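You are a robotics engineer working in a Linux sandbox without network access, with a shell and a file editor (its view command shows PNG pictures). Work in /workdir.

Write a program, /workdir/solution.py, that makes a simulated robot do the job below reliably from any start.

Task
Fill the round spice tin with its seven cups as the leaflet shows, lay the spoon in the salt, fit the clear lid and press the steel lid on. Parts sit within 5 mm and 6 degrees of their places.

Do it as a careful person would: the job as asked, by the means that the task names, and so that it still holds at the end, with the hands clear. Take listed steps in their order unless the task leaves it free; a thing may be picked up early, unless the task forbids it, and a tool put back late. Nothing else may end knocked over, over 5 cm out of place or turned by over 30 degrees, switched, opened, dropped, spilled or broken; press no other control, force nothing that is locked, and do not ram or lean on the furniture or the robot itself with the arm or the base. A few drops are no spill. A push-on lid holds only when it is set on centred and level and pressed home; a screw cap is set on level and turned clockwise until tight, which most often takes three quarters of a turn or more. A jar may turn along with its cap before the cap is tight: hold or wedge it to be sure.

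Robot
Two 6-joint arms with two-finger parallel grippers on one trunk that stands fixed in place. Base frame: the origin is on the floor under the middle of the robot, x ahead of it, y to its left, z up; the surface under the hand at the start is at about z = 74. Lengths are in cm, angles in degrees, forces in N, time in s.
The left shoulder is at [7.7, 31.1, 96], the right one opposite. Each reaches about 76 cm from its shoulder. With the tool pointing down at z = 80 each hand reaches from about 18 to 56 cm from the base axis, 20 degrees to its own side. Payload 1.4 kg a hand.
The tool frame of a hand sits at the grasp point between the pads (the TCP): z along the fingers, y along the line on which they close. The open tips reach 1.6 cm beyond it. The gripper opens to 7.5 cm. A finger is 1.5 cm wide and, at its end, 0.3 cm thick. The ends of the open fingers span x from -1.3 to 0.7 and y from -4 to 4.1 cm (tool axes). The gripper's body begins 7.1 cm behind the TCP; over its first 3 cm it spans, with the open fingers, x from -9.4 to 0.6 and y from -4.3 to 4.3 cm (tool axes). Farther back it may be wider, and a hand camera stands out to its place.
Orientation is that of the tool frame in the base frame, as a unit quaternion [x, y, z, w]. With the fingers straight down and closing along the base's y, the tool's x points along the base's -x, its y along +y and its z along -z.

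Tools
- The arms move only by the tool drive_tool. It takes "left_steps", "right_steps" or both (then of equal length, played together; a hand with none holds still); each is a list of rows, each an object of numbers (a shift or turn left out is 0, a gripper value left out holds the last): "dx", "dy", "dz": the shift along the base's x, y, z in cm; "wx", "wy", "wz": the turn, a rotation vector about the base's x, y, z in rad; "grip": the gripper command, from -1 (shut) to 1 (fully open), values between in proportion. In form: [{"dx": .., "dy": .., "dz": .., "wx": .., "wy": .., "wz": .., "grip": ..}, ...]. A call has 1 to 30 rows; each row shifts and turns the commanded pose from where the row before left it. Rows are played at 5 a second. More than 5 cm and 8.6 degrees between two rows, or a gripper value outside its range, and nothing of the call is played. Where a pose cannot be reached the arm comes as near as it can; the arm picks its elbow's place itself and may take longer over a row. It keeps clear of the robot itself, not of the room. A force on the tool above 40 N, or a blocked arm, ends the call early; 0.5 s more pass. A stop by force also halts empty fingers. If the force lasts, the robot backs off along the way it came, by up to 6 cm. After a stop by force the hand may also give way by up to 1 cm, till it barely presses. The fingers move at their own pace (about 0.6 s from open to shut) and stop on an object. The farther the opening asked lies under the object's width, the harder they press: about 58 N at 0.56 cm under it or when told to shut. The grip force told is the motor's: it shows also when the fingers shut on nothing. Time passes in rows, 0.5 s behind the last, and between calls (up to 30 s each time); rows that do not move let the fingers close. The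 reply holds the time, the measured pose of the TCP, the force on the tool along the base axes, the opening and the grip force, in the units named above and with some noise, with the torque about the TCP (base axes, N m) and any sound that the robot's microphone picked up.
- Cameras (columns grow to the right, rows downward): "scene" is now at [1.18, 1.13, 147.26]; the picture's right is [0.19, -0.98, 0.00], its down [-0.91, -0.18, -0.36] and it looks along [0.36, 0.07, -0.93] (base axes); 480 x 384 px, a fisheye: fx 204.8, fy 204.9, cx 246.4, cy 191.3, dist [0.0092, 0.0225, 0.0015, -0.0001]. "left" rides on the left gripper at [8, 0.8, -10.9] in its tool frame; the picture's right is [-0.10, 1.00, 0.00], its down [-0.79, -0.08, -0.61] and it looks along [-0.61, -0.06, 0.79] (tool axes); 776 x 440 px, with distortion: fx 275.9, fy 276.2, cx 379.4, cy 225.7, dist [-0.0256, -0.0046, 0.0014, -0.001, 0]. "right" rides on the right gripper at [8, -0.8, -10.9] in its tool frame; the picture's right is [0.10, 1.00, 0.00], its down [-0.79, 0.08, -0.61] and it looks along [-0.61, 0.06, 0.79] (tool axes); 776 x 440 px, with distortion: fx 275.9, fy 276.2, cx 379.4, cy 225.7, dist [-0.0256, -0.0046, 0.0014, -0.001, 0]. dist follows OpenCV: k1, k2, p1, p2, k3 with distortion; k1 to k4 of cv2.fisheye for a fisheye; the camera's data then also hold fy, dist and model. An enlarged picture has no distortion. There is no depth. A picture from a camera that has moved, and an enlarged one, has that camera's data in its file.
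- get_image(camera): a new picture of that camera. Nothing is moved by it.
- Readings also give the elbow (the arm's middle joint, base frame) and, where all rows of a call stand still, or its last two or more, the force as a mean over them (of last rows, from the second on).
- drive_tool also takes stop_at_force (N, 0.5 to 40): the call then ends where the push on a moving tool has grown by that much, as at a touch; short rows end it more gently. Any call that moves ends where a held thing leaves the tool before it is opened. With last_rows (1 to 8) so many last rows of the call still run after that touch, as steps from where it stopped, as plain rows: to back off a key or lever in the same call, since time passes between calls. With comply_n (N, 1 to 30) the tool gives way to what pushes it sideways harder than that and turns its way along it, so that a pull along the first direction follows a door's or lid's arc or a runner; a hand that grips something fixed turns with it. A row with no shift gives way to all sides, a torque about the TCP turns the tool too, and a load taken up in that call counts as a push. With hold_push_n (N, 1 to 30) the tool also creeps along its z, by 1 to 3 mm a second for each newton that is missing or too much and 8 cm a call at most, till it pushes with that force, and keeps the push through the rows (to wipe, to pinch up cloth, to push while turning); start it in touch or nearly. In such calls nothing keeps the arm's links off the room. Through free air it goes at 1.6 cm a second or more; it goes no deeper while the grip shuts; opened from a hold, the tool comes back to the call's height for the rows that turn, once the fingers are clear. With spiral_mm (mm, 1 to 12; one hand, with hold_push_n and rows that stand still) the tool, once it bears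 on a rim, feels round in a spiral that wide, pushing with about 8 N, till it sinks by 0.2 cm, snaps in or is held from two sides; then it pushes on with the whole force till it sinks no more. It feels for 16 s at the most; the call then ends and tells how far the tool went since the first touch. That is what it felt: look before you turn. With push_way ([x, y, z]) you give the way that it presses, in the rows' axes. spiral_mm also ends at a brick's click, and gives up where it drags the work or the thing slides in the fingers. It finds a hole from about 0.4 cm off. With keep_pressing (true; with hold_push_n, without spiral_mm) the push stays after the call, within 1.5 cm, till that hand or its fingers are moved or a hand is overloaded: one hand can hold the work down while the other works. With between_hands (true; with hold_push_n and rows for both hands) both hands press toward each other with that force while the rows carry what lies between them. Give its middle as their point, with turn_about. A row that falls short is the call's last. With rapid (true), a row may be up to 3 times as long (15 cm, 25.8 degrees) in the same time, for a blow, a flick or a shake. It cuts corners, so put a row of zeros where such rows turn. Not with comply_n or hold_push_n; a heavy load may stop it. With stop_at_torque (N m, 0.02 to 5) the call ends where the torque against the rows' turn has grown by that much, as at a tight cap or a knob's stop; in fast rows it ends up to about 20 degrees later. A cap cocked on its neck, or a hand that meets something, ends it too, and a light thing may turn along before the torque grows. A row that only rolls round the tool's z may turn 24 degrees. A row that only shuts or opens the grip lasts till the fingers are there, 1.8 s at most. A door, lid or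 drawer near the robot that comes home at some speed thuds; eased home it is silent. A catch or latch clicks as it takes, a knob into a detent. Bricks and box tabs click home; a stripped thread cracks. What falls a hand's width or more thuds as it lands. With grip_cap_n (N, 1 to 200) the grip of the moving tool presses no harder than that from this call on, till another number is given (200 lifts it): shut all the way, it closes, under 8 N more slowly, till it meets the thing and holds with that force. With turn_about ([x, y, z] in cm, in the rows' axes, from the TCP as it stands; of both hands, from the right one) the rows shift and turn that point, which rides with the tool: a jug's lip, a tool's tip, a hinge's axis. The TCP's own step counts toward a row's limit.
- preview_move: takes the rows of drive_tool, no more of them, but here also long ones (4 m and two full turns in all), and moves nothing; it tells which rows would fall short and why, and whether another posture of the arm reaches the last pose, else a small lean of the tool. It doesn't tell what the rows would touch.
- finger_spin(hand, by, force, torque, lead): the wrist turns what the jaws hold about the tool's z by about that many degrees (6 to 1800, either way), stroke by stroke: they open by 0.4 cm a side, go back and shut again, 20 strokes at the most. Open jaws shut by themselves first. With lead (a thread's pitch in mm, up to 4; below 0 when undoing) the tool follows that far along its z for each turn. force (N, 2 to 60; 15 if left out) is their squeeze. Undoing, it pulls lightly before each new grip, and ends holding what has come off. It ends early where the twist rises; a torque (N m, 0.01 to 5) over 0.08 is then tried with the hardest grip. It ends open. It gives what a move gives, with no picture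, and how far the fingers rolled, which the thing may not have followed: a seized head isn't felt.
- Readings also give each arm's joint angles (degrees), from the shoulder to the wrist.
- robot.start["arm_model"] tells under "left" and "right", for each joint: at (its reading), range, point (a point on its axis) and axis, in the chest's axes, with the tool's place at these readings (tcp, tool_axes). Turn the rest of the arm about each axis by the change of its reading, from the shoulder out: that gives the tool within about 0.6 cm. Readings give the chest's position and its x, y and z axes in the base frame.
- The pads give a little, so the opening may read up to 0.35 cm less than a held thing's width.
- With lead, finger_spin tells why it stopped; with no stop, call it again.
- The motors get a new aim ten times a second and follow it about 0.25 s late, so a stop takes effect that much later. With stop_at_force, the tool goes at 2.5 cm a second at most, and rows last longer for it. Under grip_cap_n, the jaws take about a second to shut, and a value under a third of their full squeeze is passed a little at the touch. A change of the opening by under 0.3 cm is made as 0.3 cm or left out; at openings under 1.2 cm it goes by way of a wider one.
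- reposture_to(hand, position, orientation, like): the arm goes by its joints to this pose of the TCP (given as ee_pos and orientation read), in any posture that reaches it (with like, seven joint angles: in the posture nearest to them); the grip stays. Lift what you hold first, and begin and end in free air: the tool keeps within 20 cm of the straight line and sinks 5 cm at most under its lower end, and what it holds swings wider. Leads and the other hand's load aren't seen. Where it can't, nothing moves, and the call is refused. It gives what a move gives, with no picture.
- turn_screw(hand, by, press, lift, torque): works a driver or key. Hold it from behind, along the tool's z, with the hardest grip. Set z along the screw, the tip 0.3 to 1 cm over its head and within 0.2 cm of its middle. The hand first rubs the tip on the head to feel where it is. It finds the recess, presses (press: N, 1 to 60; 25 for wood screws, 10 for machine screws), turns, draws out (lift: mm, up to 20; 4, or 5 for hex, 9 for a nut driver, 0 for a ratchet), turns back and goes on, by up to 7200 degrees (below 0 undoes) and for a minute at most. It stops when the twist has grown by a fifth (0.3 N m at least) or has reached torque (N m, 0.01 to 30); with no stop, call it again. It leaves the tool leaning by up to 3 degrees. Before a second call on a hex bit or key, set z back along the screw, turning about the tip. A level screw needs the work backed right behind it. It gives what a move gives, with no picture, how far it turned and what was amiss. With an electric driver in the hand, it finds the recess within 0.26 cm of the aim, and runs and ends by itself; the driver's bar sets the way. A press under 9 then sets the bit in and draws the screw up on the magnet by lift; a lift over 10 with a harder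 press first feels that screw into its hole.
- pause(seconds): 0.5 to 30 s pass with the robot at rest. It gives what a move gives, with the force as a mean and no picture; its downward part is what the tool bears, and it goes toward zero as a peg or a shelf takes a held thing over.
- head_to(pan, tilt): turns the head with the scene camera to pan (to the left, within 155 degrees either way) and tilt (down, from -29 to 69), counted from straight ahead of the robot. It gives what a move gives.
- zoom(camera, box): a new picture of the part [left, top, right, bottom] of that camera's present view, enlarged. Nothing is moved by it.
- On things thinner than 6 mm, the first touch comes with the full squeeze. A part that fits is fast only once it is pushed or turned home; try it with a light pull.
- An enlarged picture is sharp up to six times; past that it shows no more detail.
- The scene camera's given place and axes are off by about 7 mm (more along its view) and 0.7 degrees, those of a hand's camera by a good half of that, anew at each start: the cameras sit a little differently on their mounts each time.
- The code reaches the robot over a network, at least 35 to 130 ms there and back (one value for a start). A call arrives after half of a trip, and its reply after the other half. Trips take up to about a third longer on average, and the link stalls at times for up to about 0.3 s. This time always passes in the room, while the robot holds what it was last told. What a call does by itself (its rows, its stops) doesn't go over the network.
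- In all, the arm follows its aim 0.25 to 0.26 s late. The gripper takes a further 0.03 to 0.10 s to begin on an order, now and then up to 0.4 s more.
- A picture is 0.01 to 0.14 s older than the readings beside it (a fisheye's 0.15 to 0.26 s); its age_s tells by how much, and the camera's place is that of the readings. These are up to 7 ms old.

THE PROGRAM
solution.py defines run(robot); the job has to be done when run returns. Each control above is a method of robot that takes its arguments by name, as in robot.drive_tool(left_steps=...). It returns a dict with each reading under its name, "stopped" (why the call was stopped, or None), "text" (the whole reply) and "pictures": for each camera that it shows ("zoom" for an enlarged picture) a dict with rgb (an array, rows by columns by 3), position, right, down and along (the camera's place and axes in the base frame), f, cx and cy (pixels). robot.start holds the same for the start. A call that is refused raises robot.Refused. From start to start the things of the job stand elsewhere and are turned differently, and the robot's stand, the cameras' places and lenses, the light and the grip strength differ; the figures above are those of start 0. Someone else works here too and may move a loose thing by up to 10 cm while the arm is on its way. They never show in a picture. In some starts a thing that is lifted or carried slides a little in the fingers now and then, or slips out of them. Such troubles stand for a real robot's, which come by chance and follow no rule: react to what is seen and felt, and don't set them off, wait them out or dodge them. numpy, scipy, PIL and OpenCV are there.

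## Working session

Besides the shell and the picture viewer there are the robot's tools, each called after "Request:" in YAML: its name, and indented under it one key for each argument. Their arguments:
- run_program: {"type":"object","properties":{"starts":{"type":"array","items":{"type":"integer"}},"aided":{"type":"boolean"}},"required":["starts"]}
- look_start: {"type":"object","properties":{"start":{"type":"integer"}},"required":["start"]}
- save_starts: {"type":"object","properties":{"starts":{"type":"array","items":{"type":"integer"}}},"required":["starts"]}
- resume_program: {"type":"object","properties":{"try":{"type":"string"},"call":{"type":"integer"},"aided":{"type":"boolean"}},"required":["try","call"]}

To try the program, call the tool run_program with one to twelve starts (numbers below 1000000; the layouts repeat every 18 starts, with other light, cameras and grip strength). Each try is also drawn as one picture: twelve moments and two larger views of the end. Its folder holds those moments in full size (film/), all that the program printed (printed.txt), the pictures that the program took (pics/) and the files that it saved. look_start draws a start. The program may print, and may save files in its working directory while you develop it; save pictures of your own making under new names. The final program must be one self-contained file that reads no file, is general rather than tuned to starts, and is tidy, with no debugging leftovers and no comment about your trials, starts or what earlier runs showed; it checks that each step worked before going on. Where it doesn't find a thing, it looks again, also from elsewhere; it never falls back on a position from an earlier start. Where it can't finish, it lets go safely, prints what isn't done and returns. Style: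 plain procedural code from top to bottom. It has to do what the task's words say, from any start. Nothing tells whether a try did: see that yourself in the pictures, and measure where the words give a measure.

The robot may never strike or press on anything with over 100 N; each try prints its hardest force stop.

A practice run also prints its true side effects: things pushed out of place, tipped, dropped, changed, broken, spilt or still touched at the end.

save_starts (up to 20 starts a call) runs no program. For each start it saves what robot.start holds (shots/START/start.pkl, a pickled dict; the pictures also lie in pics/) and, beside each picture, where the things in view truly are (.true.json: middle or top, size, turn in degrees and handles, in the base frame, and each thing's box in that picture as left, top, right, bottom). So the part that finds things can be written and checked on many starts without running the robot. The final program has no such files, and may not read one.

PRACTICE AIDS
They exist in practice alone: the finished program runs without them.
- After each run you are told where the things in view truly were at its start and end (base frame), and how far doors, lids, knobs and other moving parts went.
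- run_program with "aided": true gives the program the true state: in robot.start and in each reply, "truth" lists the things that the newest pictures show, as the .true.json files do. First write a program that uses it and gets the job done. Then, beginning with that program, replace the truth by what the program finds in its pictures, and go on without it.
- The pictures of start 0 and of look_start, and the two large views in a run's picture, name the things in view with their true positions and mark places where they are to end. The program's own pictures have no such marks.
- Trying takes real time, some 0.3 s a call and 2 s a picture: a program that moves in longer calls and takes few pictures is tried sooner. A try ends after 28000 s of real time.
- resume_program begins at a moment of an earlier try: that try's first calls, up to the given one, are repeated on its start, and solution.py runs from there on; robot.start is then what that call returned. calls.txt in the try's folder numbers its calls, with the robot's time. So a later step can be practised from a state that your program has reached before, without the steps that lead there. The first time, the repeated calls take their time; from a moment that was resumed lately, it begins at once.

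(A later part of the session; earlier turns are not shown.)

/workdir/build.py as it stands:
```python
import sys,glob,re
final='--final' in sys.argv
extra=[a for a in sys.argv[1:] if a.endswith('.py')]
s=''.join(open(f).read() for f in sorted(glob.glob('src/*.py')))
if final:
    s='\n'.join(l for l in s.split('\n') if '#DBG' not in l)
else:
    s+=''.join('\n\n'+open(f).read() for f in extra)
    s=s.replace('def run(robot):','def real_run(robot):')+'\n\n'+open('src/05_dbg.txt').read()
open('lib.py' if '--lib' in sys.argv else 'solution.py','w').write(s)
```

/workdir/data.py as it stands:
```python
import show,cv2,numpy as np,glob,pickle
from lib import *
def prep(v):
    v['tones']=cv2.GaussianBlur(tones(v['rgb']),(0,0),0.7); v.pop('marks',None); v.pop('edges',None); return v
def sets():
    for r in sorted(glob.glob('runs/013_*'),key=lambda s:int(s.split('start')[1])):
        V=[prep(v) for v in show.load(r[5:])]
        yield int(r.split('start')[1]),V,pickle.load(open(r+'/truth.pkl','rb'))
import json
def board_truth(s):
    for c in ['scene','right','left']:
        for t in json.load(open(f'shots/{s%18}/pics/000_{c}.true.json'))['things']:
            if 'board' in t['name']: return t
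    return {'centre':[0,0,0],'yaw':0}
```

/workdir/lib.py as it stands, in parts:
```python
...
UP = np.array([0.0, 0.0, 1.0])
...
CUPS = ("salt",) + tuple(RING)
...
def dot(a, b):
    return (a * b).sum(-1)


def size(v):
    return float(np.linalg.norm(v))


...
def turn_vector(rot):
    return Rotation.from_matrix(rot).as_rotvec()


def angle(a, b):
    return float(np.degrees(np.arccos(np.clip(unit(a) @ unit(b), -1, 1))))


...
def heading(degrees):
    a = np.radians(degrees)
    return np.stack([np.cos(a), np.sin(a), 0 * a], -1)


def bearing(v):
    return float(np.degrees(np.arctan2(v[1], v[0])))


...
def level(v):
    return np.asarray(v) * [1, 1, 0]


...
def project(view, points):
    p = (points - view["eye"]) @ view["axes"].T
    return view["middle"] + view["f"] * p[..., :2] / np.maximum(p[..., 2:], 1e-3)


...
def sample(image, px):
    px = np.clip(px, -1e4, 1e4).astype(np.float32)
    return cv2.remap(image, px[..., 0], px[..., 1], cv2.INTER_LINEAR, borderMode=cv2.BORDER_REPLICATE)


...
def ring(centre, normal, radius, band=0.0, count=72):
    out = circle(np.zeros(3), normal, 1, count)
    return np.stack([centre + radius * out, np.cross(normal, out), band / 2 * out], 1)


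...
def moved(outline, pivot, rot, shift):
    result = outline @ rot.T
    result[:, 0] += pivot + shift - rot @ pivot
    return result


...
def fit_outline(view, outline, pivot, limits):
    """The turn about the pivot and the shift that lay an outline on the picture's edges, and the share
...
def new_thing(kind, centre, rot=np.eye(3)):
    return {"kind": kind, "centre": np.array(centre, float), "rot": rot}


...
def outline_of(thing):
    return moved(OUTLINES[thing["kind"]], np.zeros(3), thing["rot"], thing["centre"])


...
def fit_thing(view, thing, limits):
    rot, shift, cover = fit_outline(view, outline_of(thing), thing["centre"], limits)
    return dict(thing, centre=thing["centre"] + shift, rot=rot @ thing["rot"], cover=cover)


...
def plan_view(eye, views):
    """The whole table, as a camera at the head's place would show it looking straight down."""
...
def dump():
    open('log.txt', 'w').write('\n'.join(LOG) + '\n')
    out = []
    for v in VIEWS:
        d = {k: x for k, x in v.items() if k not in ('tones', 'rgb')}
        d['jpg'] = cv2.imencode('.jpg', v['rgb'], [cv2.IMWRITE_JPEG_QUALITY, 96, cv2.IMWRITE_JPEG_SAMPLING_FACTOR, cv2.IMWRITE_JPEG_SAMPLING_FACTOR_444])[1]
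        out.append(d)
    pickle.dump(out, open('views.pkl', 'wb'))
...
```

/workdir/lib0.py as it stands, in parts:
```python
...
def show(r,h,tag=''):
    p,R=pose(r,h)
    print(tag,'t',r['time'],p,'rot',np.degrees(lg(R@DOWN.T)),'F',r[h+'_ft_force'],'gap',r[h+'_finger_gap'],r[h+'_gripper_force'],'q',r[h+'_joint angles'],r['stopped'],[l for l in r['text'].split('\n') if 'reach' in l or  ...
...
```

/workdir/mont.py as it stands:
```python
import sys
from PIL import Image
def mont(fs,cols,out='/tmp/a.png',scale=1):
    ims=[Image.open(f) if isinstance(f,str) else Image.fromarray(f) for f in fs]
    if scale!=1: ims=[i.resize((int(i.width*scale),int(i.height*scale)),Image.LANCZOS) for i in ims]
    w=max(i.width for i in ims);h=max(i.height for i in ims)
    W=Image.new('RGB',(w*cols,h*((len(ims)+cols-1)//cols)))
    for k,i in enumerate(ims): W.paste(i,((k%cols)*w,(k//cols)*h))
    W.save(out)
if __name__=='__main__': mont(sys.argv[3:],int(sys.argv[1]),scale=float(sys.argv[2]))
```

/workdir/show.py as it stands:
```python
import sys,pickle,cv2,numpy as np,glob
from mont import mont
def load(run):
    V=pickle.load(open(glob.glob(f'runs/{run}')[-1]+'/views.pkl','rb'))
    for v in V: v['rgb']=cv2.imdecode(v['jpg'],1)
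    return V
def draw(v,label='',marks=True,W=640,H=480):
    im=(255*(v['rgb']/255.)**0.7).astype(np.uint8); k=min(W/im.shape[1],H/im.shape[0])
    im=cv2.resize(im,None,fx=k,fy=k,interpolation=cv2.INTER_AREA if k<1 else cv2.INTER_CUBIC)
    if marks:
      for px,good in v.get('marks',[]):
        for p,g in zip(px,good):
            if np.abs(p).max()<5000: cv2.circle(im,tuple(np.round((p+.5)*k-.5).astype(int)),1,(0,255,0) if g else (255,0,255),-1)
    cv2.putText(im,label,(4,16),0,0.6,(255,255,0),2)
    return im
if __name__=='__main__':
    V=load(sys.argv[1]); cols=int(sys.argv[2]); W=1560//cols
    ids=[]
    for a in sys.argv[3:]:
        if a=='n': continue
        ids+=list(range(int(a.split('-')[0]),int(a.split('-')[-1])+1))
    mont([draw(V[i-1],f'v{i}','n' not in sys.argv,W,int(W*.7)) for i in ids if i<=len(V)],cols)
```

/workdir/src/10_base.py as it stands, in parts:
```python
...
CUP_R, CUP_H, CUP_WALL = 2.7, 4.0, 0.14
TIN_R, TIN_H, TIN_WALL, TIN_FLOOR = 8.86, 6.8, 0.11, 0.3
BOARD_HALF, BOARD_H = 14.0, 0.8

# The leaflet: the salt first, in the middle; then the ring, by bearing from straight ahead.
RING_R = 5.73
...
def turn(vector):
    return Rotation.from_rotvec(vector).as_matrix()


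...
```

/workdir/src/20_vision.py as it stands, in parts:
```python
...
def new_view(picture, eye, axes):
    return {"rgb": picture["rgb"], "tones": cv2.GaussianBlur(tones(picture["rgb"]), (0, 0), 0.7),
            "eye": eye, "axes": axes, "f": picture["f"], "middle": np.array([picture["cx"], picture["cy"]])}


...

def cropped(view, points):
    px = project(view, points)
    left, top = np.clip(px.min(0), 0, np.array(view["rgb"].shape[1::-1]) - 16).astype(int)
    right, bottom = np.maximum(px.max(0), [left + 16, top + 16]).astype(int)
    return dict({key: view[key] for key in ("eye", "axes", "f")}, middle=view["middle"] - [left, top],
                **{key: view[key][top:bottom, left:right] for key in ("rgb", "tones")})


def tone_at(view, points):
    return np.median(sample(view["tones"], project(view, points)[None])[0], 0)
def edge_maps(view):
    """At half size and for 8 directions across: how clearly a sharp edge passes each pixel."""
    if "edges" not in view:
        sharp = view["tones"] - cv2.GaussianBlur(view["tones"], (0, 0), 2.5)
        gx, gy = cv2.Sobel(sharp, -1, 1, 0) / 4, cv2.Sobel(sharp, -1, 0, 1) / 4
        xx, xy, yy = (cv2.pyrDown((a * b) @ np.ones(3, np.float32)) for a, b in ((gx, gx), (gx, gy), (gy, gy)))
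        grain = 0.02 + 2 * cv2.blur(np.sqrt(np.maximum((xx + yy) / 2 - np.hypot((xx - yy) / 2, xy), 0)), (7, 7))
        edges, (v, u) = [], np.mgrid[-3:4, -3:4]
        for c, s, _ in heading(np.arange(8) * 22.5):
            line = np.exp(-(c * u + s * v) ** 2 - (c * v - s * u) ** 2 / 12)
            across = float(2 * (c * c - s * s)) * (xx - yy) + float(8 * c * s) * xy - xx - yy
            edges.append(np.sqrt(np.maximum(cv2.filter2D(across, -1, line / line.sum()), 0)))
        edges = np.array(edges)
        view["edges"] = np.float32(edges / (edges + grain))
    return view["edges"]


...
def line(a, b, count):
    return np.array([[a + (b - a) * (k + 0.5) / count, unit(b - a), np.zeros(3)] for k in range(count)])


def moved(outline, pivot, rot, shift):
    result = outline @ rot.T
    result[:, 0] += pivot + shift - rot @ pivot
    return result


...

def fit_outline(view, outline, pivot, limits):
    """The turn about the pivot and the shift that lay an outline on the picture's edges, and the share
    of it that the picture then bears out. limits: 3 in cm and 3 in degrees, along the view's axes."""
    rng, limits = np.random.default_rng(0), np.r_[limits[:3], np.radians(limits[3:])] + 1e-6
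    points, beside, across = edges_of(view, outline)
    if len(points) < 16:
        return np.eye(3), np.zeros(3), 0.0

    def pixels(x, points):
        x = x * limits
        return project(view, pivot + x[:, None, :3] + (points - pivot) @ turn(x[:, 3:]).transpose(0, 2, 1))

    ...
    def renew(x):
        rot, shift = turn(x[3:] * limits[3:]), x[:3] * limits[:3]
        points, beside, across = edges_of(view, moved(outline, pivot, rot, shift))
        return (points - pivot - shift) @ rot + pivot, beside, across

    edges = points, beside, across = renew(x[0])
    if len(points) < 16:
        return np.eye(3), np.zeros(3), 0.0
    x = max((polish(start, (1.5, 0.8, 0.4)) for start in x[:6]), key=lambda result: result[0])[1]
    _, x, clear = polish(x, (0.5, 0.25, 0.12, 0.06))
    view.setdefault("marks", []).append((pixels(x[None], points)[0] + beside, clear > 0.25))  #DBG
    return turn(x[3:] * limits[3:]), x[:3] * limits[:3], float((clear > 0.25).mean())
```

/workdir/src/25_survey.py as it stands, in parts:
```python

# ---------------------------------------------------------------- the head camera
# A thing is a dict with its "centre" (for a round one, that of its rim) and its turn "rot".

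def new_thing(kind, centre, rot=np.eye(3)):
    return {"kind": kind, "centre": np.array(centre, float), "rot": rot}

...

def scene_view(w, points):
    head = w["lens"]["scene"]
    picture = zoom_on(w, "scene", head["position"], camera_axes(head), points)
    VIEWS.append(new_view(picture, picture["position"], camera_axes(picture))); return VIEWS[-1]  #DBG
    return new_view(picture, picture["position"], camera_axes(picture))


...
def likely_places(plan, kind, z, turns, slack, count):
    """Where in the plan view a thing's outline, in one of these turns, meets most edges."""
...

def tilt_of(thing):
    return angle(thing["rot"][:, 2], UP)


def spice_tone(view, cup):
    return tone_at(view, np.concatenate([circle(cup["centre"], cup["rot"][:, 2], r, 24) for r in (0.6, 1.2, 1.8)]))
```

```bash
cd /workdir; df -h . | tail -1; cat > t3.py <<'E'
from data import *
from mont import mont
ims=[]
for s in (0,7):
    st,D=pickle.load(open(f'runs/008_start{s}/data.pkl','rb'))
    for h,n,r,z,fz in D['hand']:
        if 'lid' in n: ims.append(show.draw(z,n,False,780,500)); print(h,n,r[h+'_ee_pos'],z['position'],z['f'],z['rgb'].shape)
for s,V,T in sets():
    ims+=[show.draw(V[10],'',False,780,500),show.draw(V[11],'',False,780,500)]; break
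mont(ims,2)
E
python3 t3.py
```

```text
/dev/vda        252G  2.1G   80G   3% /
right clear inner lid [34.65, -56.73, 85.88] [ 23.5  -53.46  93.03] 378.5 (443, 776, 3)
right spice tin lid [46.41, -33.18, 86.49] [ 35.07 -33.88  94.04] 378.5 (443, 776, 3)
right clear inner lid [41.98, -71.8, 85.69] [ 30.88 -68.68  92.95] 378.6 (443, 776, 3)
right spice tin lid [52.98, -49.17, 86.55] [ 41.69 -49.93  94.11] 378.6 (443, 776, 3)
```

View /tmp/a.png

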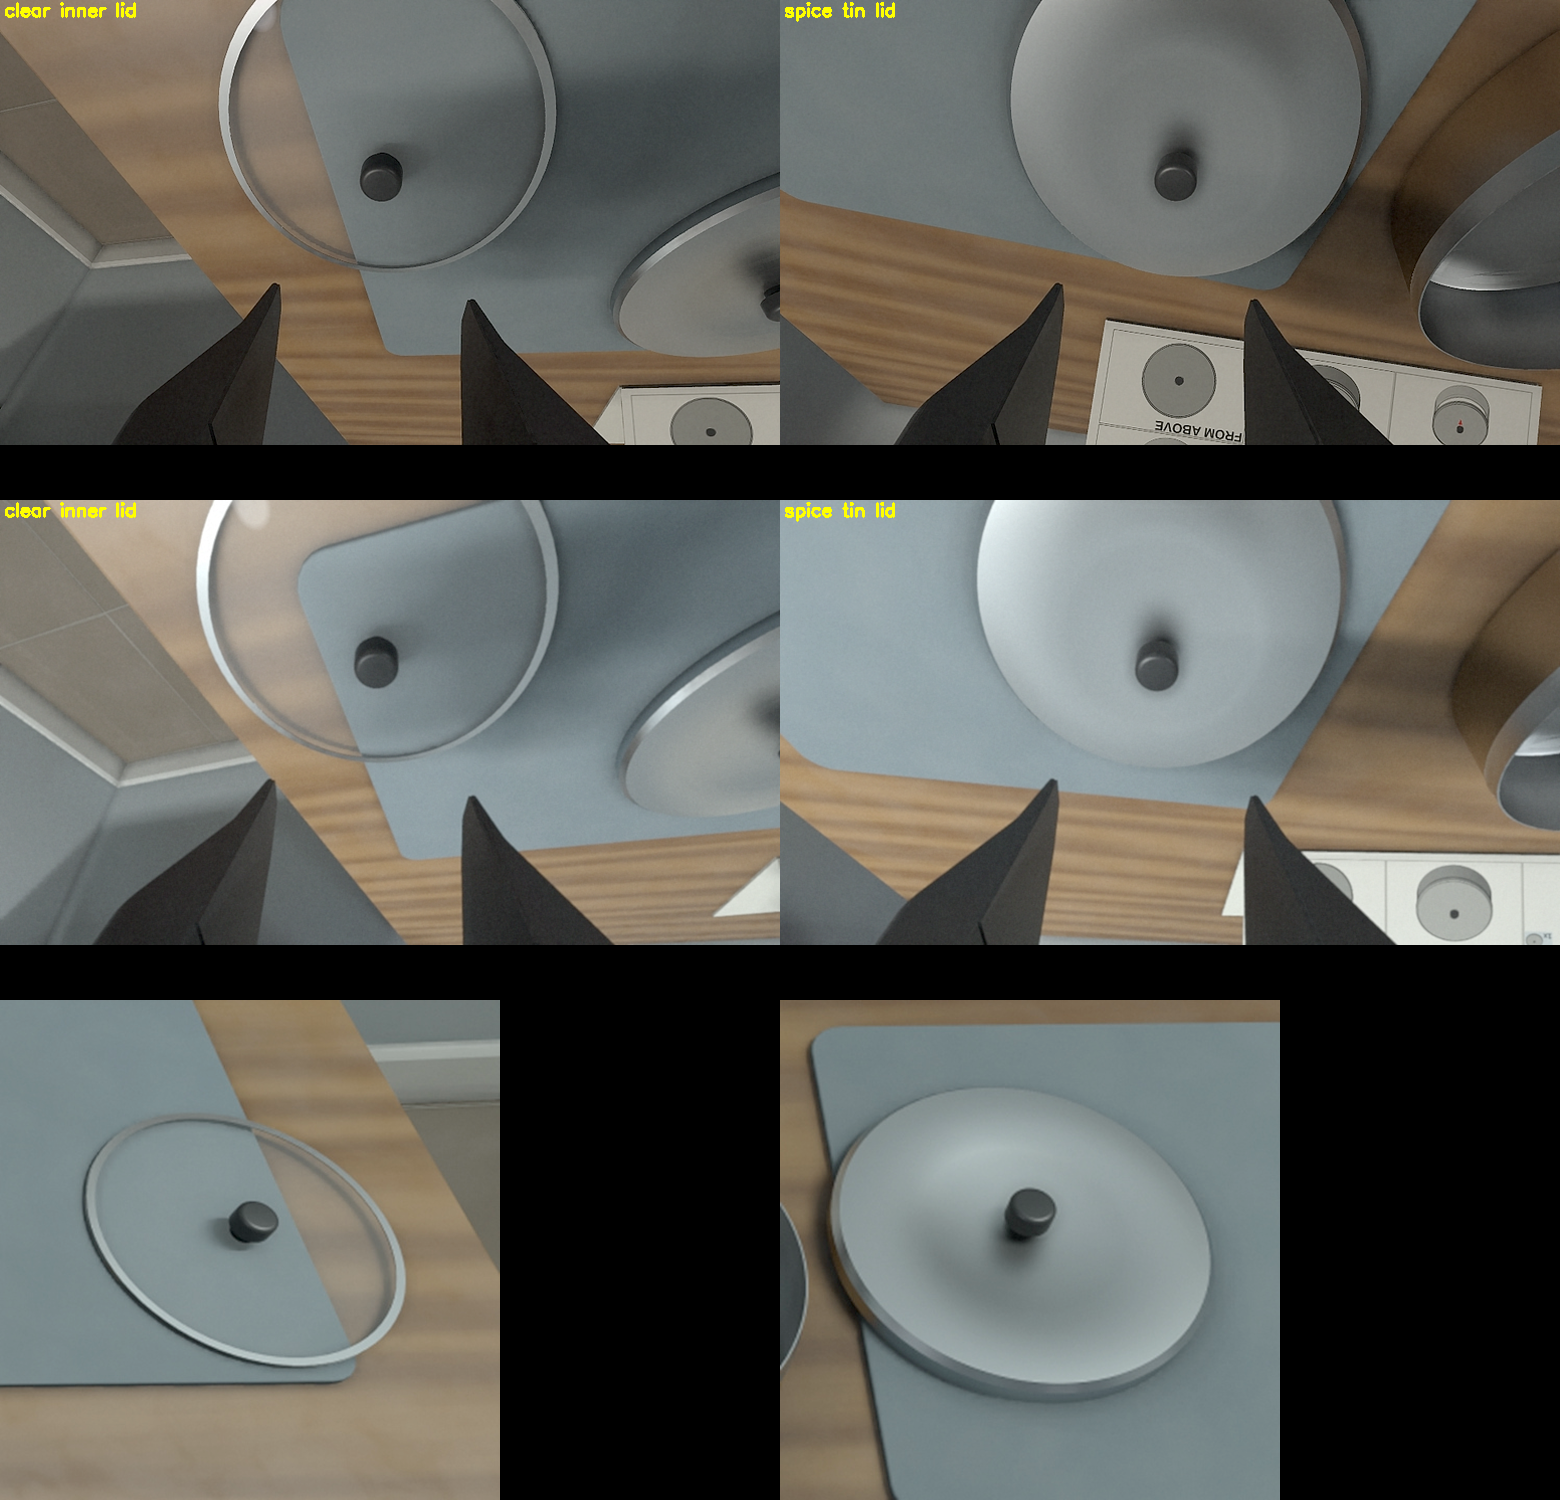

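```bash
cd /workdir; cat > t4.py <<'E'
from data import *
res={}
def calib(V,T):
    plan=plan_view(V[0]['eye'],V[:8])
    tin=np.array(T['round spice tin']['centre'])+3.4*UP
    O=[outline_of(new_thing('tin',tin))]+[outline_of(new_thing('cup',np.array(T[n+' cup']['centre'])+2*UP)) for n in CUPS if T[n+' cup']['tilt']==0]
    O=np.concatenate(O)
    t0=fit_thing(plan,new_thing('tin',tin),(3,3,2,0,0,0)); sh=t0['centre']-tin
    rot,s2,cov=fit_outline(plan,moved(O,tin,np.eye(3),sh),tin+sh,(.5,.5,1,1.5,1.5,1.5))
    return rot,tin,sh+s2,cov
if __name__=='__main__':
  for s,V,T in sets():
    rot,piv,sh,cov=calib(V,T)
    for v in V:
        v['eye']=rot.T@(v['eye']-piv-sh)+piv; v['axes']=v['axes']@rot
    out=[s,sh,np.degrees(turn_vector(rot)),round(cov,2)]
    for key,v,n,R,band,z in (('c',V[10],'clear inner lid',8.2,.5,74.8),('s',V[11],'spice tin lid',9.0,0,75.7)):
        c=np.r_[T[n]['centre'][:2],z]
        r,shift,cv=fit_outline(v,ring(c,UP,R,band,180),c,(1,1,1,0,0,0))
        d=c+shift-v['eye']; k=dot(level(c-v['eye']),level(d))/dot(level(d),level(d))
        p=v['eye']+k*d
        out+=[key,np.array([R*k,p[2],size(level(p-c)),cv])]
        res.setdefault(key,[]).append([R*k,p[2]])
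    print(*out)
  print({k:np.median(v,0) for k,v in res.items()})
E
python3 t4.py
```

```text
1 [ 0.53 -0.19  0.56] [-0.09 -0.5   0.07] 0.75 c [ 8.25 75.05  0.2   0.96] s [ 9.06 75.35  0.11  0.78]
3 [-0.62  0.08  0.42] [-0.16  0.34  0.44] 0.73 c [ 8.23 74.99  0.21  1.  ] s [ 9.04 75.32  0.05  0.77]
4 [-0.84  0.73  0.5 ] [0.73 0.63 0.56] 0.75 c [ 8.23 74.91  0.08  0.99] s [ 9.04 75.41  0.02  0.79]
5 [ 0.55  1.27 -0.51] [ 0.05 -0.05 -0.25] 0.67 c [ 8.17 74.36  0.22  0.9 ] s [ 9.01 75.15  0.13  0.67]
10 [ 1.13  1.61 -0.62] [0.79 0.25 0.78] 0.68 c [ 8.24 74.82  0.15  1.  ] s [ 8.84 75.7   0.04  0.63]
11 [-2.15  1.17 -0.14] [ 0.86  0.65 -0.48] 0.71 c [ 8.24 74.93  0.11  0.98] s [ 9.05 75.27  0.07  0.83]
14 [1.81 0.1  1.26] [-0.02 -1.08  0.04] 0.71 c [ 8.24 74.82  0.04  0.98] s [ 9.06 75.22  0.05  0.89]
15 [-0.54 -0.81 -0.34] [ 0.08  0.39 -0.61] 0.73 c [ 8.23 74.9   0.09  0.89] s [ 9.07 75.37  0.07  0.83]
16 [-0.56  0.38  1.16] [0.78 0.16 0.31] 0.74 c [ 8.23 74.9   0.17  1.  ] s [ 9.04 75.29  0.04  0.77]
17 [ 0.43  0.2  -0.01] [ 0.74 -0.22  0.  ] 0.73 c [ 8.27 75.09  0.26  0.88] s [ 9.07 75.39  0.1   0.78]
20 [0.01 0.51 0.79] [ 0.37 -0.62  0.01] 0.69 c [ 8.26 74.82  0.28  1.  ] s [ 9.06 75.32  0.06  0.85]
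24 [-1.34 -0.15 -0.79] [-0.01  0.74  0.16] 0.75 c [ 8.22 74.93  0.18  0.97] s [ 9.07 75.45  0.12  0.83]
{'c': array([ 8.23, 74.91]), 's': array([ 9.06, 75.33])}
```

```bash
cd /workdir; cat > t5.py <<'E'
from t4 import *
from mont import mont
ims=[]
for s,V,T in sets():
    if s not in (4,14,15): continue
    rot,piv,sh,cov=calib(V,T)
    for v in V:
        v['eye']=rot.T@(v['eye']-piv-sh)+piv; v['axes']=v['axes']@rot
    v=V[11]; c=np.r_[T['spice tin lid']['centre'][:2],75.7]
    b=bearing(c-v['eye'])
    th,r=np.meshgrid(np.linspace(-180,180,1440)+b,np.arange(11,7.5,-0.0125))
    P=c+r[...,None]*heading(th)
    im=sample(v['rgb'],project(v,P)); im=(255*(im/255.)**0.6).astype(np.uint8)
    for rr in (8,8.5,9,9.5,10,10.5):
        y=int((11-rr)/0.0125); im[y,::8]=(255,0,0)
    print(s,'view angle',angle(c-v['eye'],-UP))
    ims.append(im)
    v=V[11]; 
mont(ims,1)
E
python3 t5.py
```

```text
4 view angle 35.179711058274094
14 view angle 34.376986450994075
15 view angle 40.16344576577609
```

View /tmp/a.png

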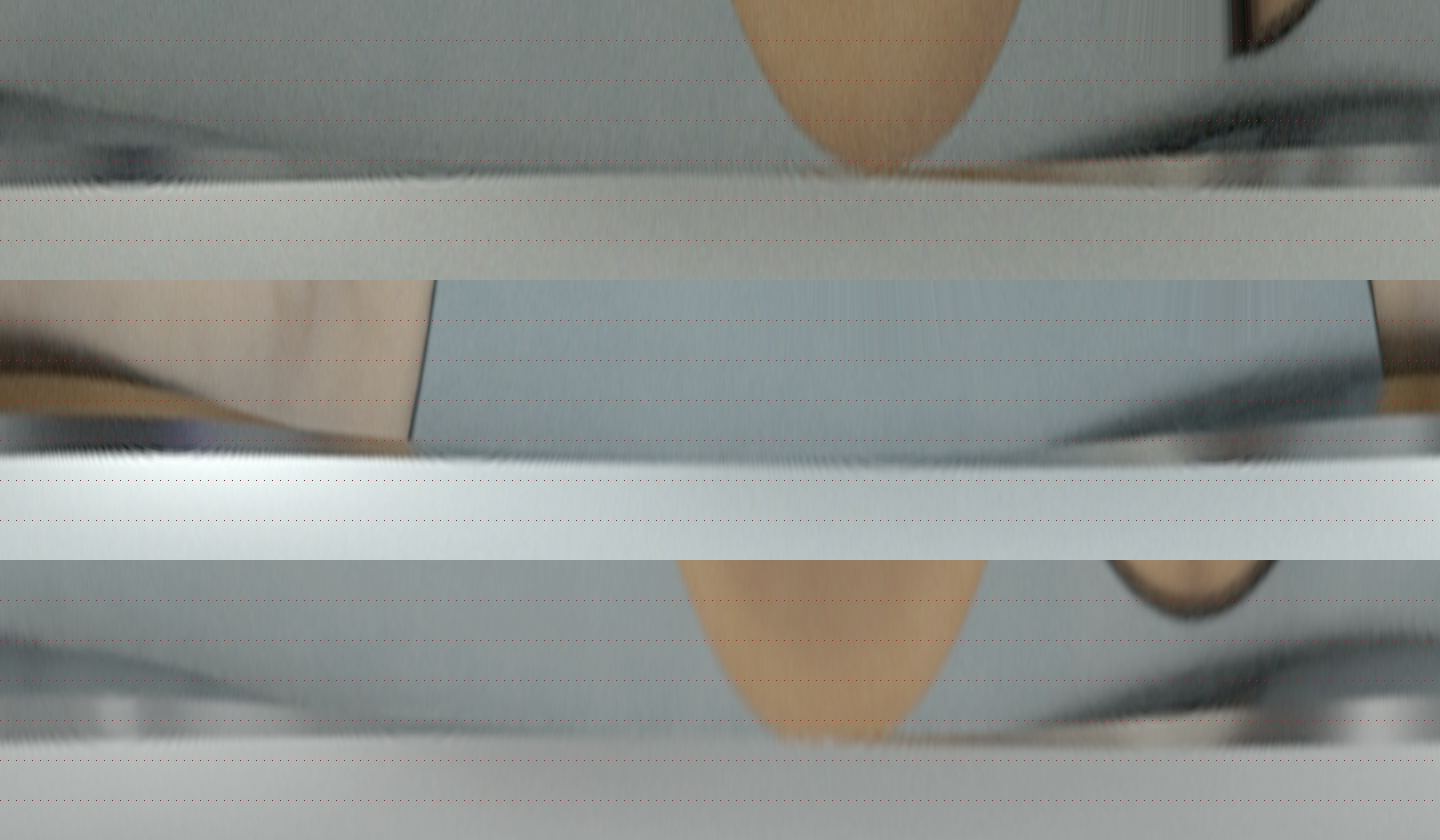

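```bash
cd /workdir; cat > t6.py <<'E'
from data import *
from mont import mont
ims=[]
for s,V,T in sets():
    t=T['little spice spoon']; ims.append(show.draw(V[8],f"{s} y{t['yaw']:.0f} t{t['tilt']} z{t['centre'][2]}",False,260,260))
for s in (0,2,6,7,9,12,13):
    st,D=pickle.load(open(f'runs/008_start{s}/data.pkl','rb'))
    t=[t for t in D['truth'] if 'spoon' in t['name']][0] if isinstance(D['truth'],list) else D['truth']['little spice spoon']
    if s in (0,9,12,13): ims.append(show.draw(D['little spice spoon'],f"{s} y{t['yaw']:.0f} t{t['tilt']} z{t['centre'][2]}",False,260,260))
    print(s,t)
mont(ims,6,'/tmp/a.png')
ims=[]
for s in (0,2,6,9,13,12):
    st,D=pickle.load(open(f'runs/008_start{s}/data.pkl','rb'))
    for h,n,r,z,fz in D['hand']:
        if 'spoon' in n: ims.append(show.draw(z,f'{s} {h}',False,390,300))
mont(ims,4,'/tmp/b.png')
E
python3 t6.py
```

```text
0 {'name': 'little spice spoon', 'centre': [27.7, 3.9, 75.2], 'size': [4.4, 2.1, 0.9], 'yaw': 149.0, 'tilt': 0, 'foot_top_z': [74.8, 75.7]}
2 {'name': 'little spice spoon', 'centre': [39.7, 12.4, 75.0], 'size': [4.4, 2.1, 0.9], 'yaw': 157.0, 'tilt': 59, 'foot_top_z': [73.5, 76.5]}
6 {'name': 'little spice spoon', 'centre': [44.4, -8.1, 74.7], 'size': [4.4, 2.1, 0.9], 'yaw': -1.0, 'tilt': 55, 'foot_top_z': [73.5, 76.0]}
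7 {'name': 'little spice spoon', 'centre': [43.1, -4.7, 75.2], 'size': [4.4, 2.1, 0.9], 'yaw': -128.0, 'tilt': 0, 'foot_top_z': [74.8, 75.7]}
9 {'name': 'little spice spoon', 'centre': [31.0, 15.2, 74.9], 'size': [4.4, 2.1, 0.9], 'yaw': 48.0, 'tilt': 31, 'foot_top_z': [73.5, 76.3]}
12 {'name': 'little spice spoon', 'centre': [21.7, -8.1, 74.5], 'size': [4.4, 2.1, 0.9], 'yaw': 162.0, 'tilt': 0, 'foot_top_z': [74.0, 74.9]}
13 {'name': 'little spice spoon', 'centre': [41.0, 2.3, 74.8], 'size': [4.4, 2.1, 0.9], 'yaw': 41.0, 'tilt': 12, 'foot_top_z': [73.9, 75.7]}
```

View /tmp/a.png

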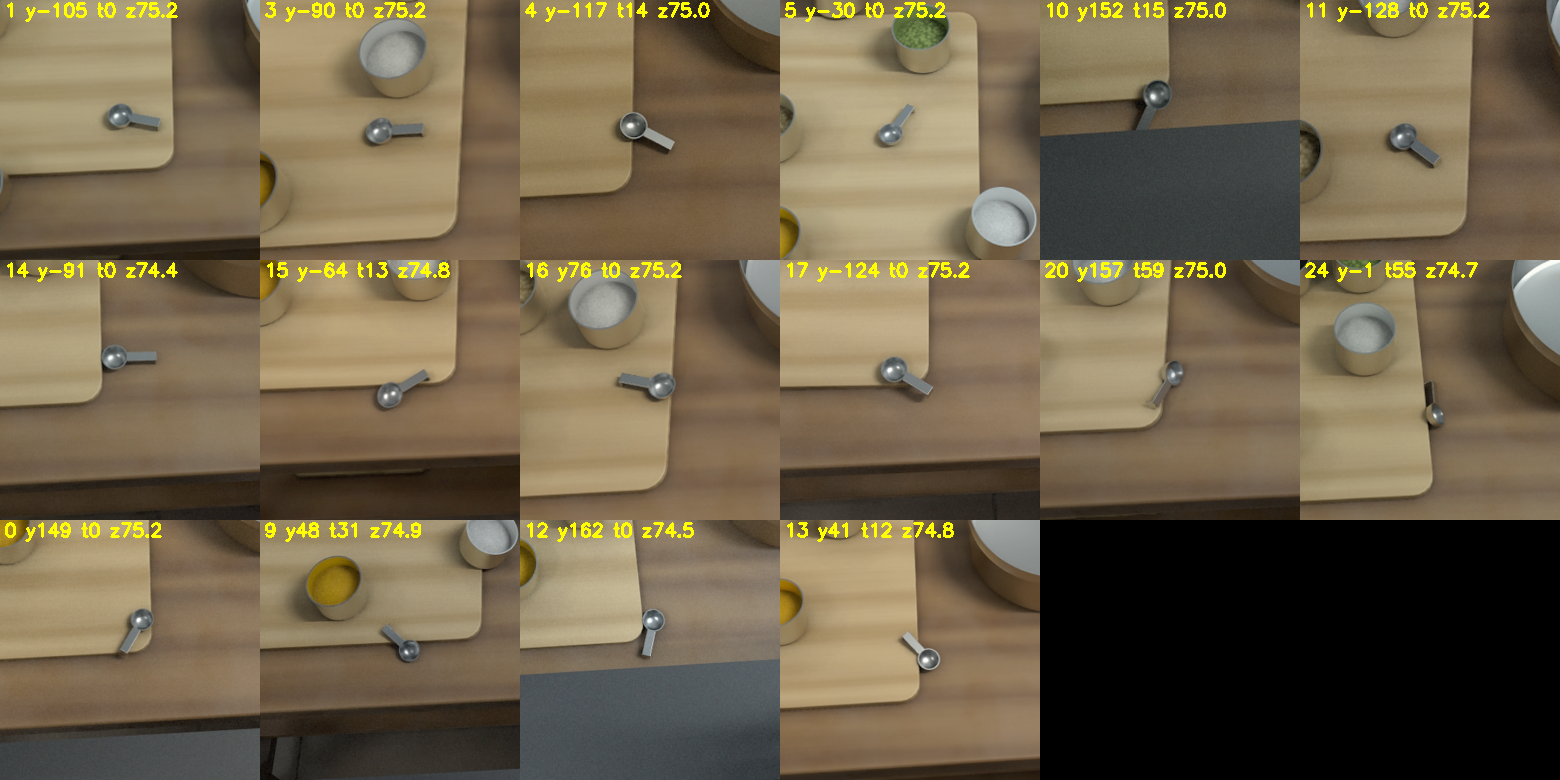

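View /tmp/b.png

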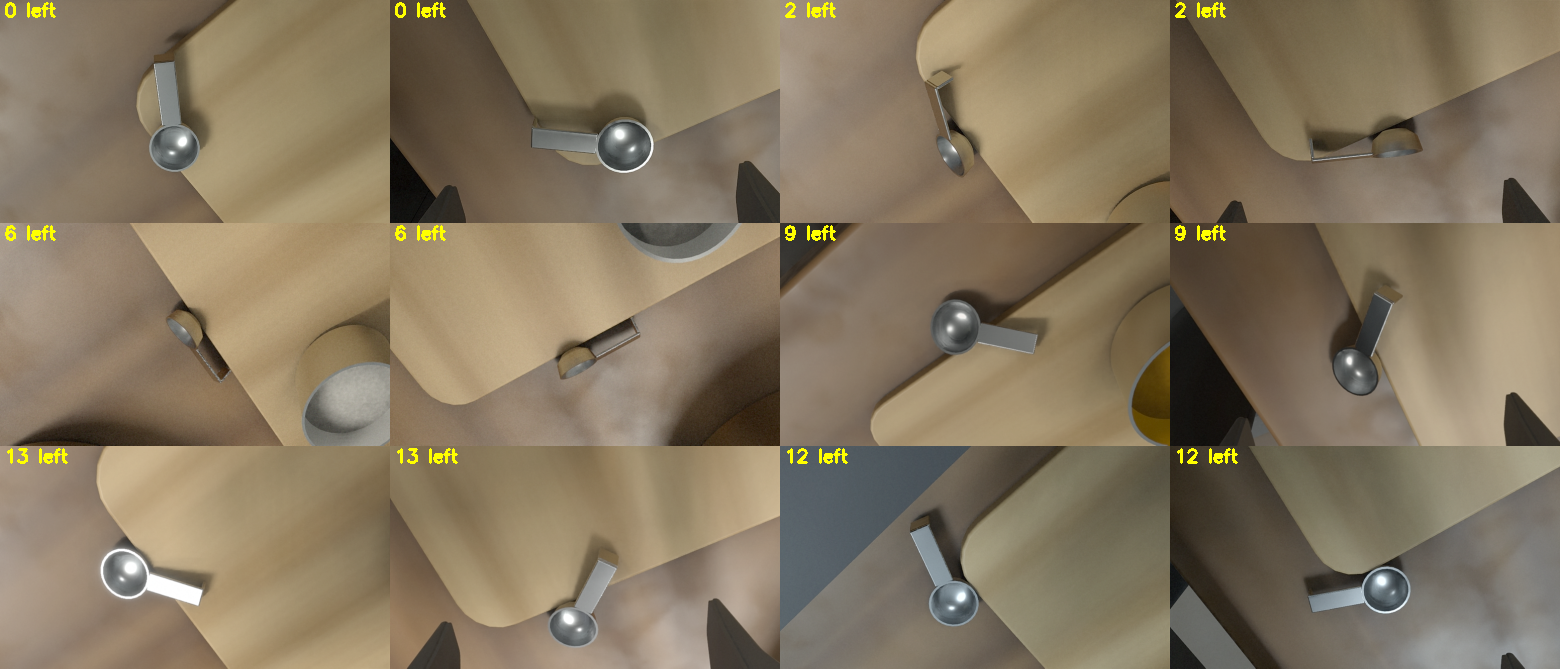

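```bash
cd /workdir; python3 - <<'E'
import re
s=open('src/20_vision.py').read()
s=s.replace('''def cropped(view, points):
    px = project(view, points)
    left, top = np.clip(px.min(0), 0, np.array(view["rgb"].shape[1::-1]) - 16).astype(int)
    right, bottom = np.maximum(px.max(0), [left + 16, top + 16]).astype(int)
    return dict({key: view[key] for key in ("eye", "axes", "f")}, middle=view["middle"] - [left, top],
                **{key: view[key][top:bottom, left:right] for key in ("rgb", "tones")})
''','''def cropped(view, points):
    px = np.clip(project(view, points), 0, view["rgb"].shape[1::-1])
    left, top = np.minimum(px.min(0), np.array(view["rgb"].shape[1::-1]) - 16).astype(int)
    right, bottom = np.maximum(px.max(0), [left + 16, top + 16]).astype(int)
    view.setdefault("marks", [])  #DBG
    part = dict(view, middle=view["middle"] - [left, top], edges=None)
    part.update({key: view[key][top:bottom, left:right] for key in ("rgb", "tones")})
    return part
''')
s=s.replace('''if "edges" not in view:''','''if view["edges"] is None:''')
s=s.replace('''"eye": eye, "axes": axes, "f": picture["f"], "middle"''','''"edges": None, "eye": eye, "axes": axes, "f": picture["f"], "middle"''')
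s=s.replace('''view.setdefault("marks", []).append((pixels(x[None], points)[0] + beside, clear > 0.25))  #DBG''','''view.setdefault("marks", []).append((pixels(x[None], points)[0] + beside - view["middle"], clear > 0.25))  #DBG''')
# fit about the origin of the outline's own frame
s=s.replace('''def moved(outline, pivot, rot, shift):
    result = outline @ rot.T
    result[:, 0] += pivot + shift - rot @ pivot
    return result''','''def moved(outline, rot, shift):
    result = outline @ rot.T
    result[:, 0] += shift
    return result''')
s=s.replace('''def fit_outline(view, outline, pivot, limits):
    """The turn about the pivot and the shift that lay an outline on the picture's edges, and the share
    of it that the picture then bears out. limits: 3 in cm and 3 in degrees, along the view's axes."""''','''def fit_outline(view, outline, limits):
    """The turn and the shift that lay an outline on the picture's edges, and the share of it that the
    picture then bears out. limits: 3 in cm and 3 in degrees, along and about the outline's axes."""''')
s=s.replace("project(view, pivot + x[:, None, :3] + (points - pivot) @ turn(x[:, 3:]).transpose(0, 2, 1))","project(view, x[:, None, :3] + points @ turn(x[:, 3:]).transpose(0, 2, 1))")
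s=s.replace("moved(outline, pivot, rot, shift))\n        return (points - pivot - shift) @ rot + pivot, beside, across","moved(outline, rot, shift))\n        return (points - shift) @ rot, beside, across")
open('src/20_vision.py','w').write(s)
s=open('src/05_dbg.txt').read().replace("('tones', 'rgb')","('tones', 'rgb', 'edges')");open('src/05_dbg.txt','w').write(s)
s=open('show.py').read().replace("zip(px,good)","zip(px+v['middle'],good)");open('show.py','w').write(s)
s=open('data.py').read().replace("v.pop('edges',None)","v['edges']=None");open('data.py','w').write(s)
E
cat > src/22_things.py <<'E'


# ---------------------------------------------------------------- things
# A thing is a dict with its "outline", its "centre" (the middle of its top) and its turn "rot".

def polygon(corners, spacing):
    corners = np.array(corners, float)
    return np.concatenate([line(a, b, int(size(b - a) / spacing) + 1) for a, b in zip(corners, corners[1:])])


ZERO = np.zeros(3)
OUTLINES = {
    "cup": ring(ZERO, UP, CUP_R - CUP_WALL / 2, CUP_WALL, 60),
    "tin": ring(ZERO, UP, TIN_R - TIN_WALL / 2, TIN_WALL, 150),
    "clear lid": ring(ZERO, UP, 8.22, 0.46, 120),
    "steel lid": np.r_[ring(ZERO, UP, 8.78, 0, 180), ring(-0.33 * UP, UP, 9.03, 0, 90)],
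    "board": polygon(BOARD_HALF * np.sqrt(2) * heading(np.arange(45, 406, 90)), 1.4),
    "spoon": np.r_[ring(BOWL, UP, BOWL_R, 0, 36),
                   polygon([[-0.1, -0.4, 0], [SPOON_HALF, -0.4, 0], [SPOON_HALF, 0.4, 0], [-0.1, 0.4, 0]], 0.14)]}


def new_thing(kind, centre, rot=np.eye(3)):
    return {"outline": OUTLINES[kind], "centre": np.array(centre, float), "rot": rot}


def outline_of(thing):
    return moved(thing["outline"], thing["rot"], thing["centre"])


def tilt_of(thing):
    return angle(thing["rot"][:, 2], UP)


def around(thing, limits):
    """Points that a picture must hold to show a thing anywhere within these limits."""
    points = thing["outline"][::3, 0]
    reach = np.add(limits[:3], 0.4 + np.abs(points).max() * np.radians(limits[5]))
    corners = reach * [[x, y, z] for x in (-1, 1) for y in (-1, 1) for z in (-0.7, 0.7)]
    return thing["centre"] + (points[:, None] + corners).reshape(-1, 3) @ thing["rot"].T


def fit_thing(view, thing, limits):
    """The thing as the picture shows it, within limits along and about its own axes."""
    view = cropped(view, around(thing, limits))
    view.update(eye=(view["eye"] - thing["centre"]) @ thing["rot"], axes=view["axes"] @ thing["rot"])
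    rot, shift, cover = fit_outline(view, thing["outline"], limits)
    return dict(thing, centre=thing["centre"] + thing["rot"] @ shift, rot=thing["rot"] @ rot, cover=cover)
E
python3 - <<'E'
s=open('/workdir/src/25_survey.py').read()
i=s.index('def scene_view')
s='\n\n# ---------------------------------------------------------------- the head camera\n\n'+s[i:]
s=s.replace('''def tilt_of(thing):
    return angle(thing["rot"][:, 2], UP)


''','')
open('/workdir/src/25_survey.py','w').write(s)
s=open('/workdir/src/10_base.py').read()
s=s.replace("BOARD_HALF, BOARD_H = 14.0, 0.8\n","BOARD_HALF, BOARD_H = 14.0, 0.8\nSPOON_HALF, SPOON_H, BOWL, BOWL_R = 2.2, 0.9, np.array([-1.15, 0, 0]), 1.05\n")
open('/workdir/src/10_base.py','w').write(s)
E
python3 build.py --lib; cat > t7.py <<'E'
from data import *
TO=[]
for s,V,T in sets():
    plan=plan_view(V[0]['eye'],V[:8])
    tins=[fit_thing(plan,c,(1,1,2.5,0,0,0)) for c in likely_places(plan,'tin',80.8,[np.eye(3)],3,2)]
    tin=tins[0]; dz=tin['centre'][2]-80.8; plan['eye']=plan['eye']-dz*UP
    cups=[fit_thing(plan,c,(.7,.7,1.5,22,22,0)) for c in likely_places(plan,'cup',78.5,[np.eye(3)],3,10)]
    off=tin['centre']-dz*UP-np.array(T['round spice tin']['centre'])-3.4*UP
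    o=[];tn={}
    for c in cups:
        n=min(CUPS,key=lambda n:size(level(np.array(T[n+' cup']['centre'])+off-c['centre']))); t=T[n+' cup']
        e=c['centre']-2*c['rot'][:,2]-off-t['centre']
        if size(level(e))<2: o.append('%s %.2f e%.1f z%.1f t%d/%d'%(n[:3],c['cover'],size(level(e)),e[2],tilt_of(c),t['tilt'])); tn[n]=spice_tone(plan,c)
        else: o.append('-%.2f'%c['cover']+(str(spice_tone(plan,c)) if c['cover']>.45 else ''))
    print(s,'tin %.2f %.2f dz %.1f |'%(tins[0]['cover'],tins[1]['cover'],dz),' | '.join(o))
    TO.append([tn[n] for n in CUPS])
TO=np.array(TO); m=TO.mean(1,keepdims=True)
print('cast',m[:,0].mean(0),m[:,0].std(0))
for k,n in enumerate(CUPS): print(n,(TO-m)[:,k].mean(0)+m[:,0].mean(0),(TO-m)[:,k].std(0))
E
python3 t7.py
```

```text
1 tin 0.75 0.46 dz 1.2 | mus 0.58 e0.5 z-0.7 t0/0 | cum 0.73 e0.5 z-0.6 t1/0 | chi 0.65 e0.4 z0.1 t12/11 | sal 0.73 e0.6 z0.1 t16/13 | -0.82[ 4.8   0.   -0.07] | fen 0.88 e0.5 z-0.5 t1/0 | tur 0.88 e0.6 z-1.2 t16/14 | cor 0.82 e0.3 z-0.1 t2/0 | -0.44 | -0.43
3 tin 0.68 0.49 dz 0.3 | chi 0.72 e0.9 z0.5 t2/0 | cum 0.99 e0.5 z0.4 t0/0 | -0.93[ 4.84 -0.07 -0.05] | tur 0.59 e0.4 z-1.0 t3/0 | fen 0.90 e0.2 z-0.0 t0/0 | mus 0.66 e0.5 z-0.1 t15/16 | cor 0.97 e0.4 z-0.0 t10/11 | sal 0.94 e0.3 z0.2 t1/0 | -0.54[ 5.2  -0.08 -0.05] | -0.47[ 4.77 -0.07 -0.05]
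4 tin 0.74 0.51 dz 0.1 | sal 0.93 e0.5 z0.9 t18/19 | cum 1.00 e0.4 z0.5 t1/0 | -0.97[ 4.64 -0.13 -0.07] | mus 0.69 e0.4 z0.5 t2/0 | chi 0.65 e0.7 z0.9 t11/11 | fen 0.95 e0.4 z0.5 t0/0 | tur 0.93 e0.7 z-0.3 t13/13 | cor 0.72 e0.3 z0.1 t1/0 | -0.66[ 5.03 -0.14 -0.06] | -0.44
5 tin 0.77 0.49 dz -0.4 | mus 0.65 e0.2 z0.1 t0/0 | sal 0.63 e0.0 z0.6 t17/13 | -0.95[ 4.95  0.01 -0.05] | tur 0.64 e0.7 z-1.2 t3/0 | cum 0.93 e0.2 z0.2 t10/11 | fen 0.84 e0.4 z-0.3 t1/0 | cor 0.74 e0.4 z-0.4 t2/0 | chi 0.57 e0.5 z-0.2 t17/17 | -0.44 | -0.42
10 tin 0.77 0.46 dz -0.9 | -0.93[ 4.62 -0.04 -0.08] | sal 0.62 e0.1 z-0.0 t18/20 | tur 0.61 e0.3 z-0.5 t1/0 | mus 0.67 e0.6 z0.7 t1/0 | cum 0.72 e0.3 z0.1 t2/0 | chi 0.50 e0.6 z-0.1 t2/0 | fen 0.83 e0.3 z0.2 t1/0 | cor 0.63 e0.5 z-0.3 t3/0 | -0.63[ 5.02 -0.04 -0.07] | -0.68[ 4.53 -0.15 -0.08]
11 tin 0.73 0.49 dz -0.1 | -0.96[ 4.7  -0.02 -0.04] | cum 0.78 e0.4 z0.3 t1/0 | fen 1.00 e0.2 z0.4 t0/0 | mus 0.65 e0.3 z0.8 t2/0 | tur 0.68 e0.8 z0.2 t12/14 | sal 0.91 e0.4 z0.1 t2/0 | chi 0.58 e0.4 z0.4 t15/14 | cor 0.68 e1.1 z-1.0 t3/0 | -0.60[ 5.09 -0.02 -0.03] | -0.46[ 4.65 -0.01 -0.05]
14 tin 0.78 0.55 dz 1.8 | chi 0.75 e0.3 z0.2 t0/0 | tur 0.69 e0.6 z-1.2 t3/0 | -0.87[ 4.85 -0.02 -0.06] | fen 0.89 e0.6 z-0.6 t2/0 | cum 0.90 e0.3 z0.0 t8/11 | sal 0.84 e0.4 z-0.6 t2/0 | mus 0.66 e0.5 z-1.1 t19/20 | cor 0.80 e0.4 z-0.3 t3/0 | -0.41 | -0.41
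15 tin 0.75 0.51 dz -0.6 | chi 0.50 e0.8 z-0.5 t1/0 | cum 0.93 e0.2 z0.2 t0/0 | mus 0.65 e0.6 z0.0 t0/0 | -0.82[ 4.85 -0.09 -0.04] | tur 0.72 e0.8 z-0.8 t6/0 | fen 0.90 e0.3 z-0.1 t0/0 | sal 0.85 e0.4 z-0.3 t2/0 | cor 0.76 e0.9 z-0.5 t0/0 | -0.43 | -0.42
16 tin 0.71 0.49 dz 1.0 | chi 0.72 e0.5 z0.9 t2/0 | cum 0.95 e0.3 z0.6 t1/0 | -0.93[ 4.84 -0.06 -0.05] | tur 0.70 e0.6 z-0.8 t3/0 | fen 0.90 e0.3 z-0.1 t1/0 | mus 0.50 e0.5 z0.3 t11/14 | sal 0.85 e0.1 z0.3 t1/0 | cor 0.78 e0.5 z-0.2 t6/0 | -0.55[ 5.21 -0.08 -0.04] | -0.43
17 tin 0.71 0.44 dz -0.1 | chi 0.73 e0.3 z0.8 t1/0 | mus 0.70 e0.2 z0.4 t1/0 | cum 0.83 e0.1 z0.3 t1/0 | -0.97[ 4.94 -0.03 -0.03] | tur 0.60 e0.7 z-1.0 t2/0 | fen 0.90 e0.1 z0.3 t1/0 | sal 0.84 e0.3 z-0.1 t2/0 | cor 0.82 e0.4 z-0.1 t1/0 | -0.40 | -0.39
20 tin 0.69 0.50 dz 1.0 | chi 0.50 e0.7 z-0.5 t0/0 | cum 0.92 e0.4 z-0.1 t2/0 | mus 0.59 e0.3 z0.5 t1/0 | tur 0.76 e1.0 z-1.6 t3/0 | fen 0.87 e0.3 z-0.2 t1/0 | sal 0.82 e0.2 z-0.2 t1/0 | -0.97[ 4.84 -0.01 -0.04] | cor 0.83 e0.3 z-0.1 t2/0 | -0.46[ 4.8  -0.14  0.02] | -0.47[ 4.73  0.01 -0.05]
24 tin 0.70 0.43 dz -0.7 | chi 0.75 e0.6 z0.3 t2/0 | mus 0.72 e0.0 z-0.1 t0/0 | cum 0.96 e0.2 z0.0 t0/0 | tur 0.62 e0.6 z-1.3 t3/0 | fen 0.86 e0.1 z-0.2 t0/0 | -0.96[ 4.75 -0.04 -0.07] | cor 0.91 e0.1 z-0.3 t1/0 | sal 0.79 e0.3 z-0.3 t1/0 | -0.40 | -0.43
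cast [ 4.02 -0.65 -0.13] [0.1  0.05 0.01]
salt [ 4.9  -0.02 -0.04] [0.03 0.01 0.01]
fennel [ 4.11 -0.48 -0.5 ] [0.04 0.02 0.01]
chilli [ 3.66 -1.23  0.52] [0.03 0.03 0.01]
turmeric [ 4.11 -1.69 -0.66] [0.07 0.06 0.04]
cumin [ 3.68 -0.57 -0.05] [0.05 0.02 0.01]
coriander [ 4.34 -0.5  -0.16] [0.07 0.02 0.01]
mustard [ 3.34 -0.05  0.01] [0.05 0.02 0.01]
```

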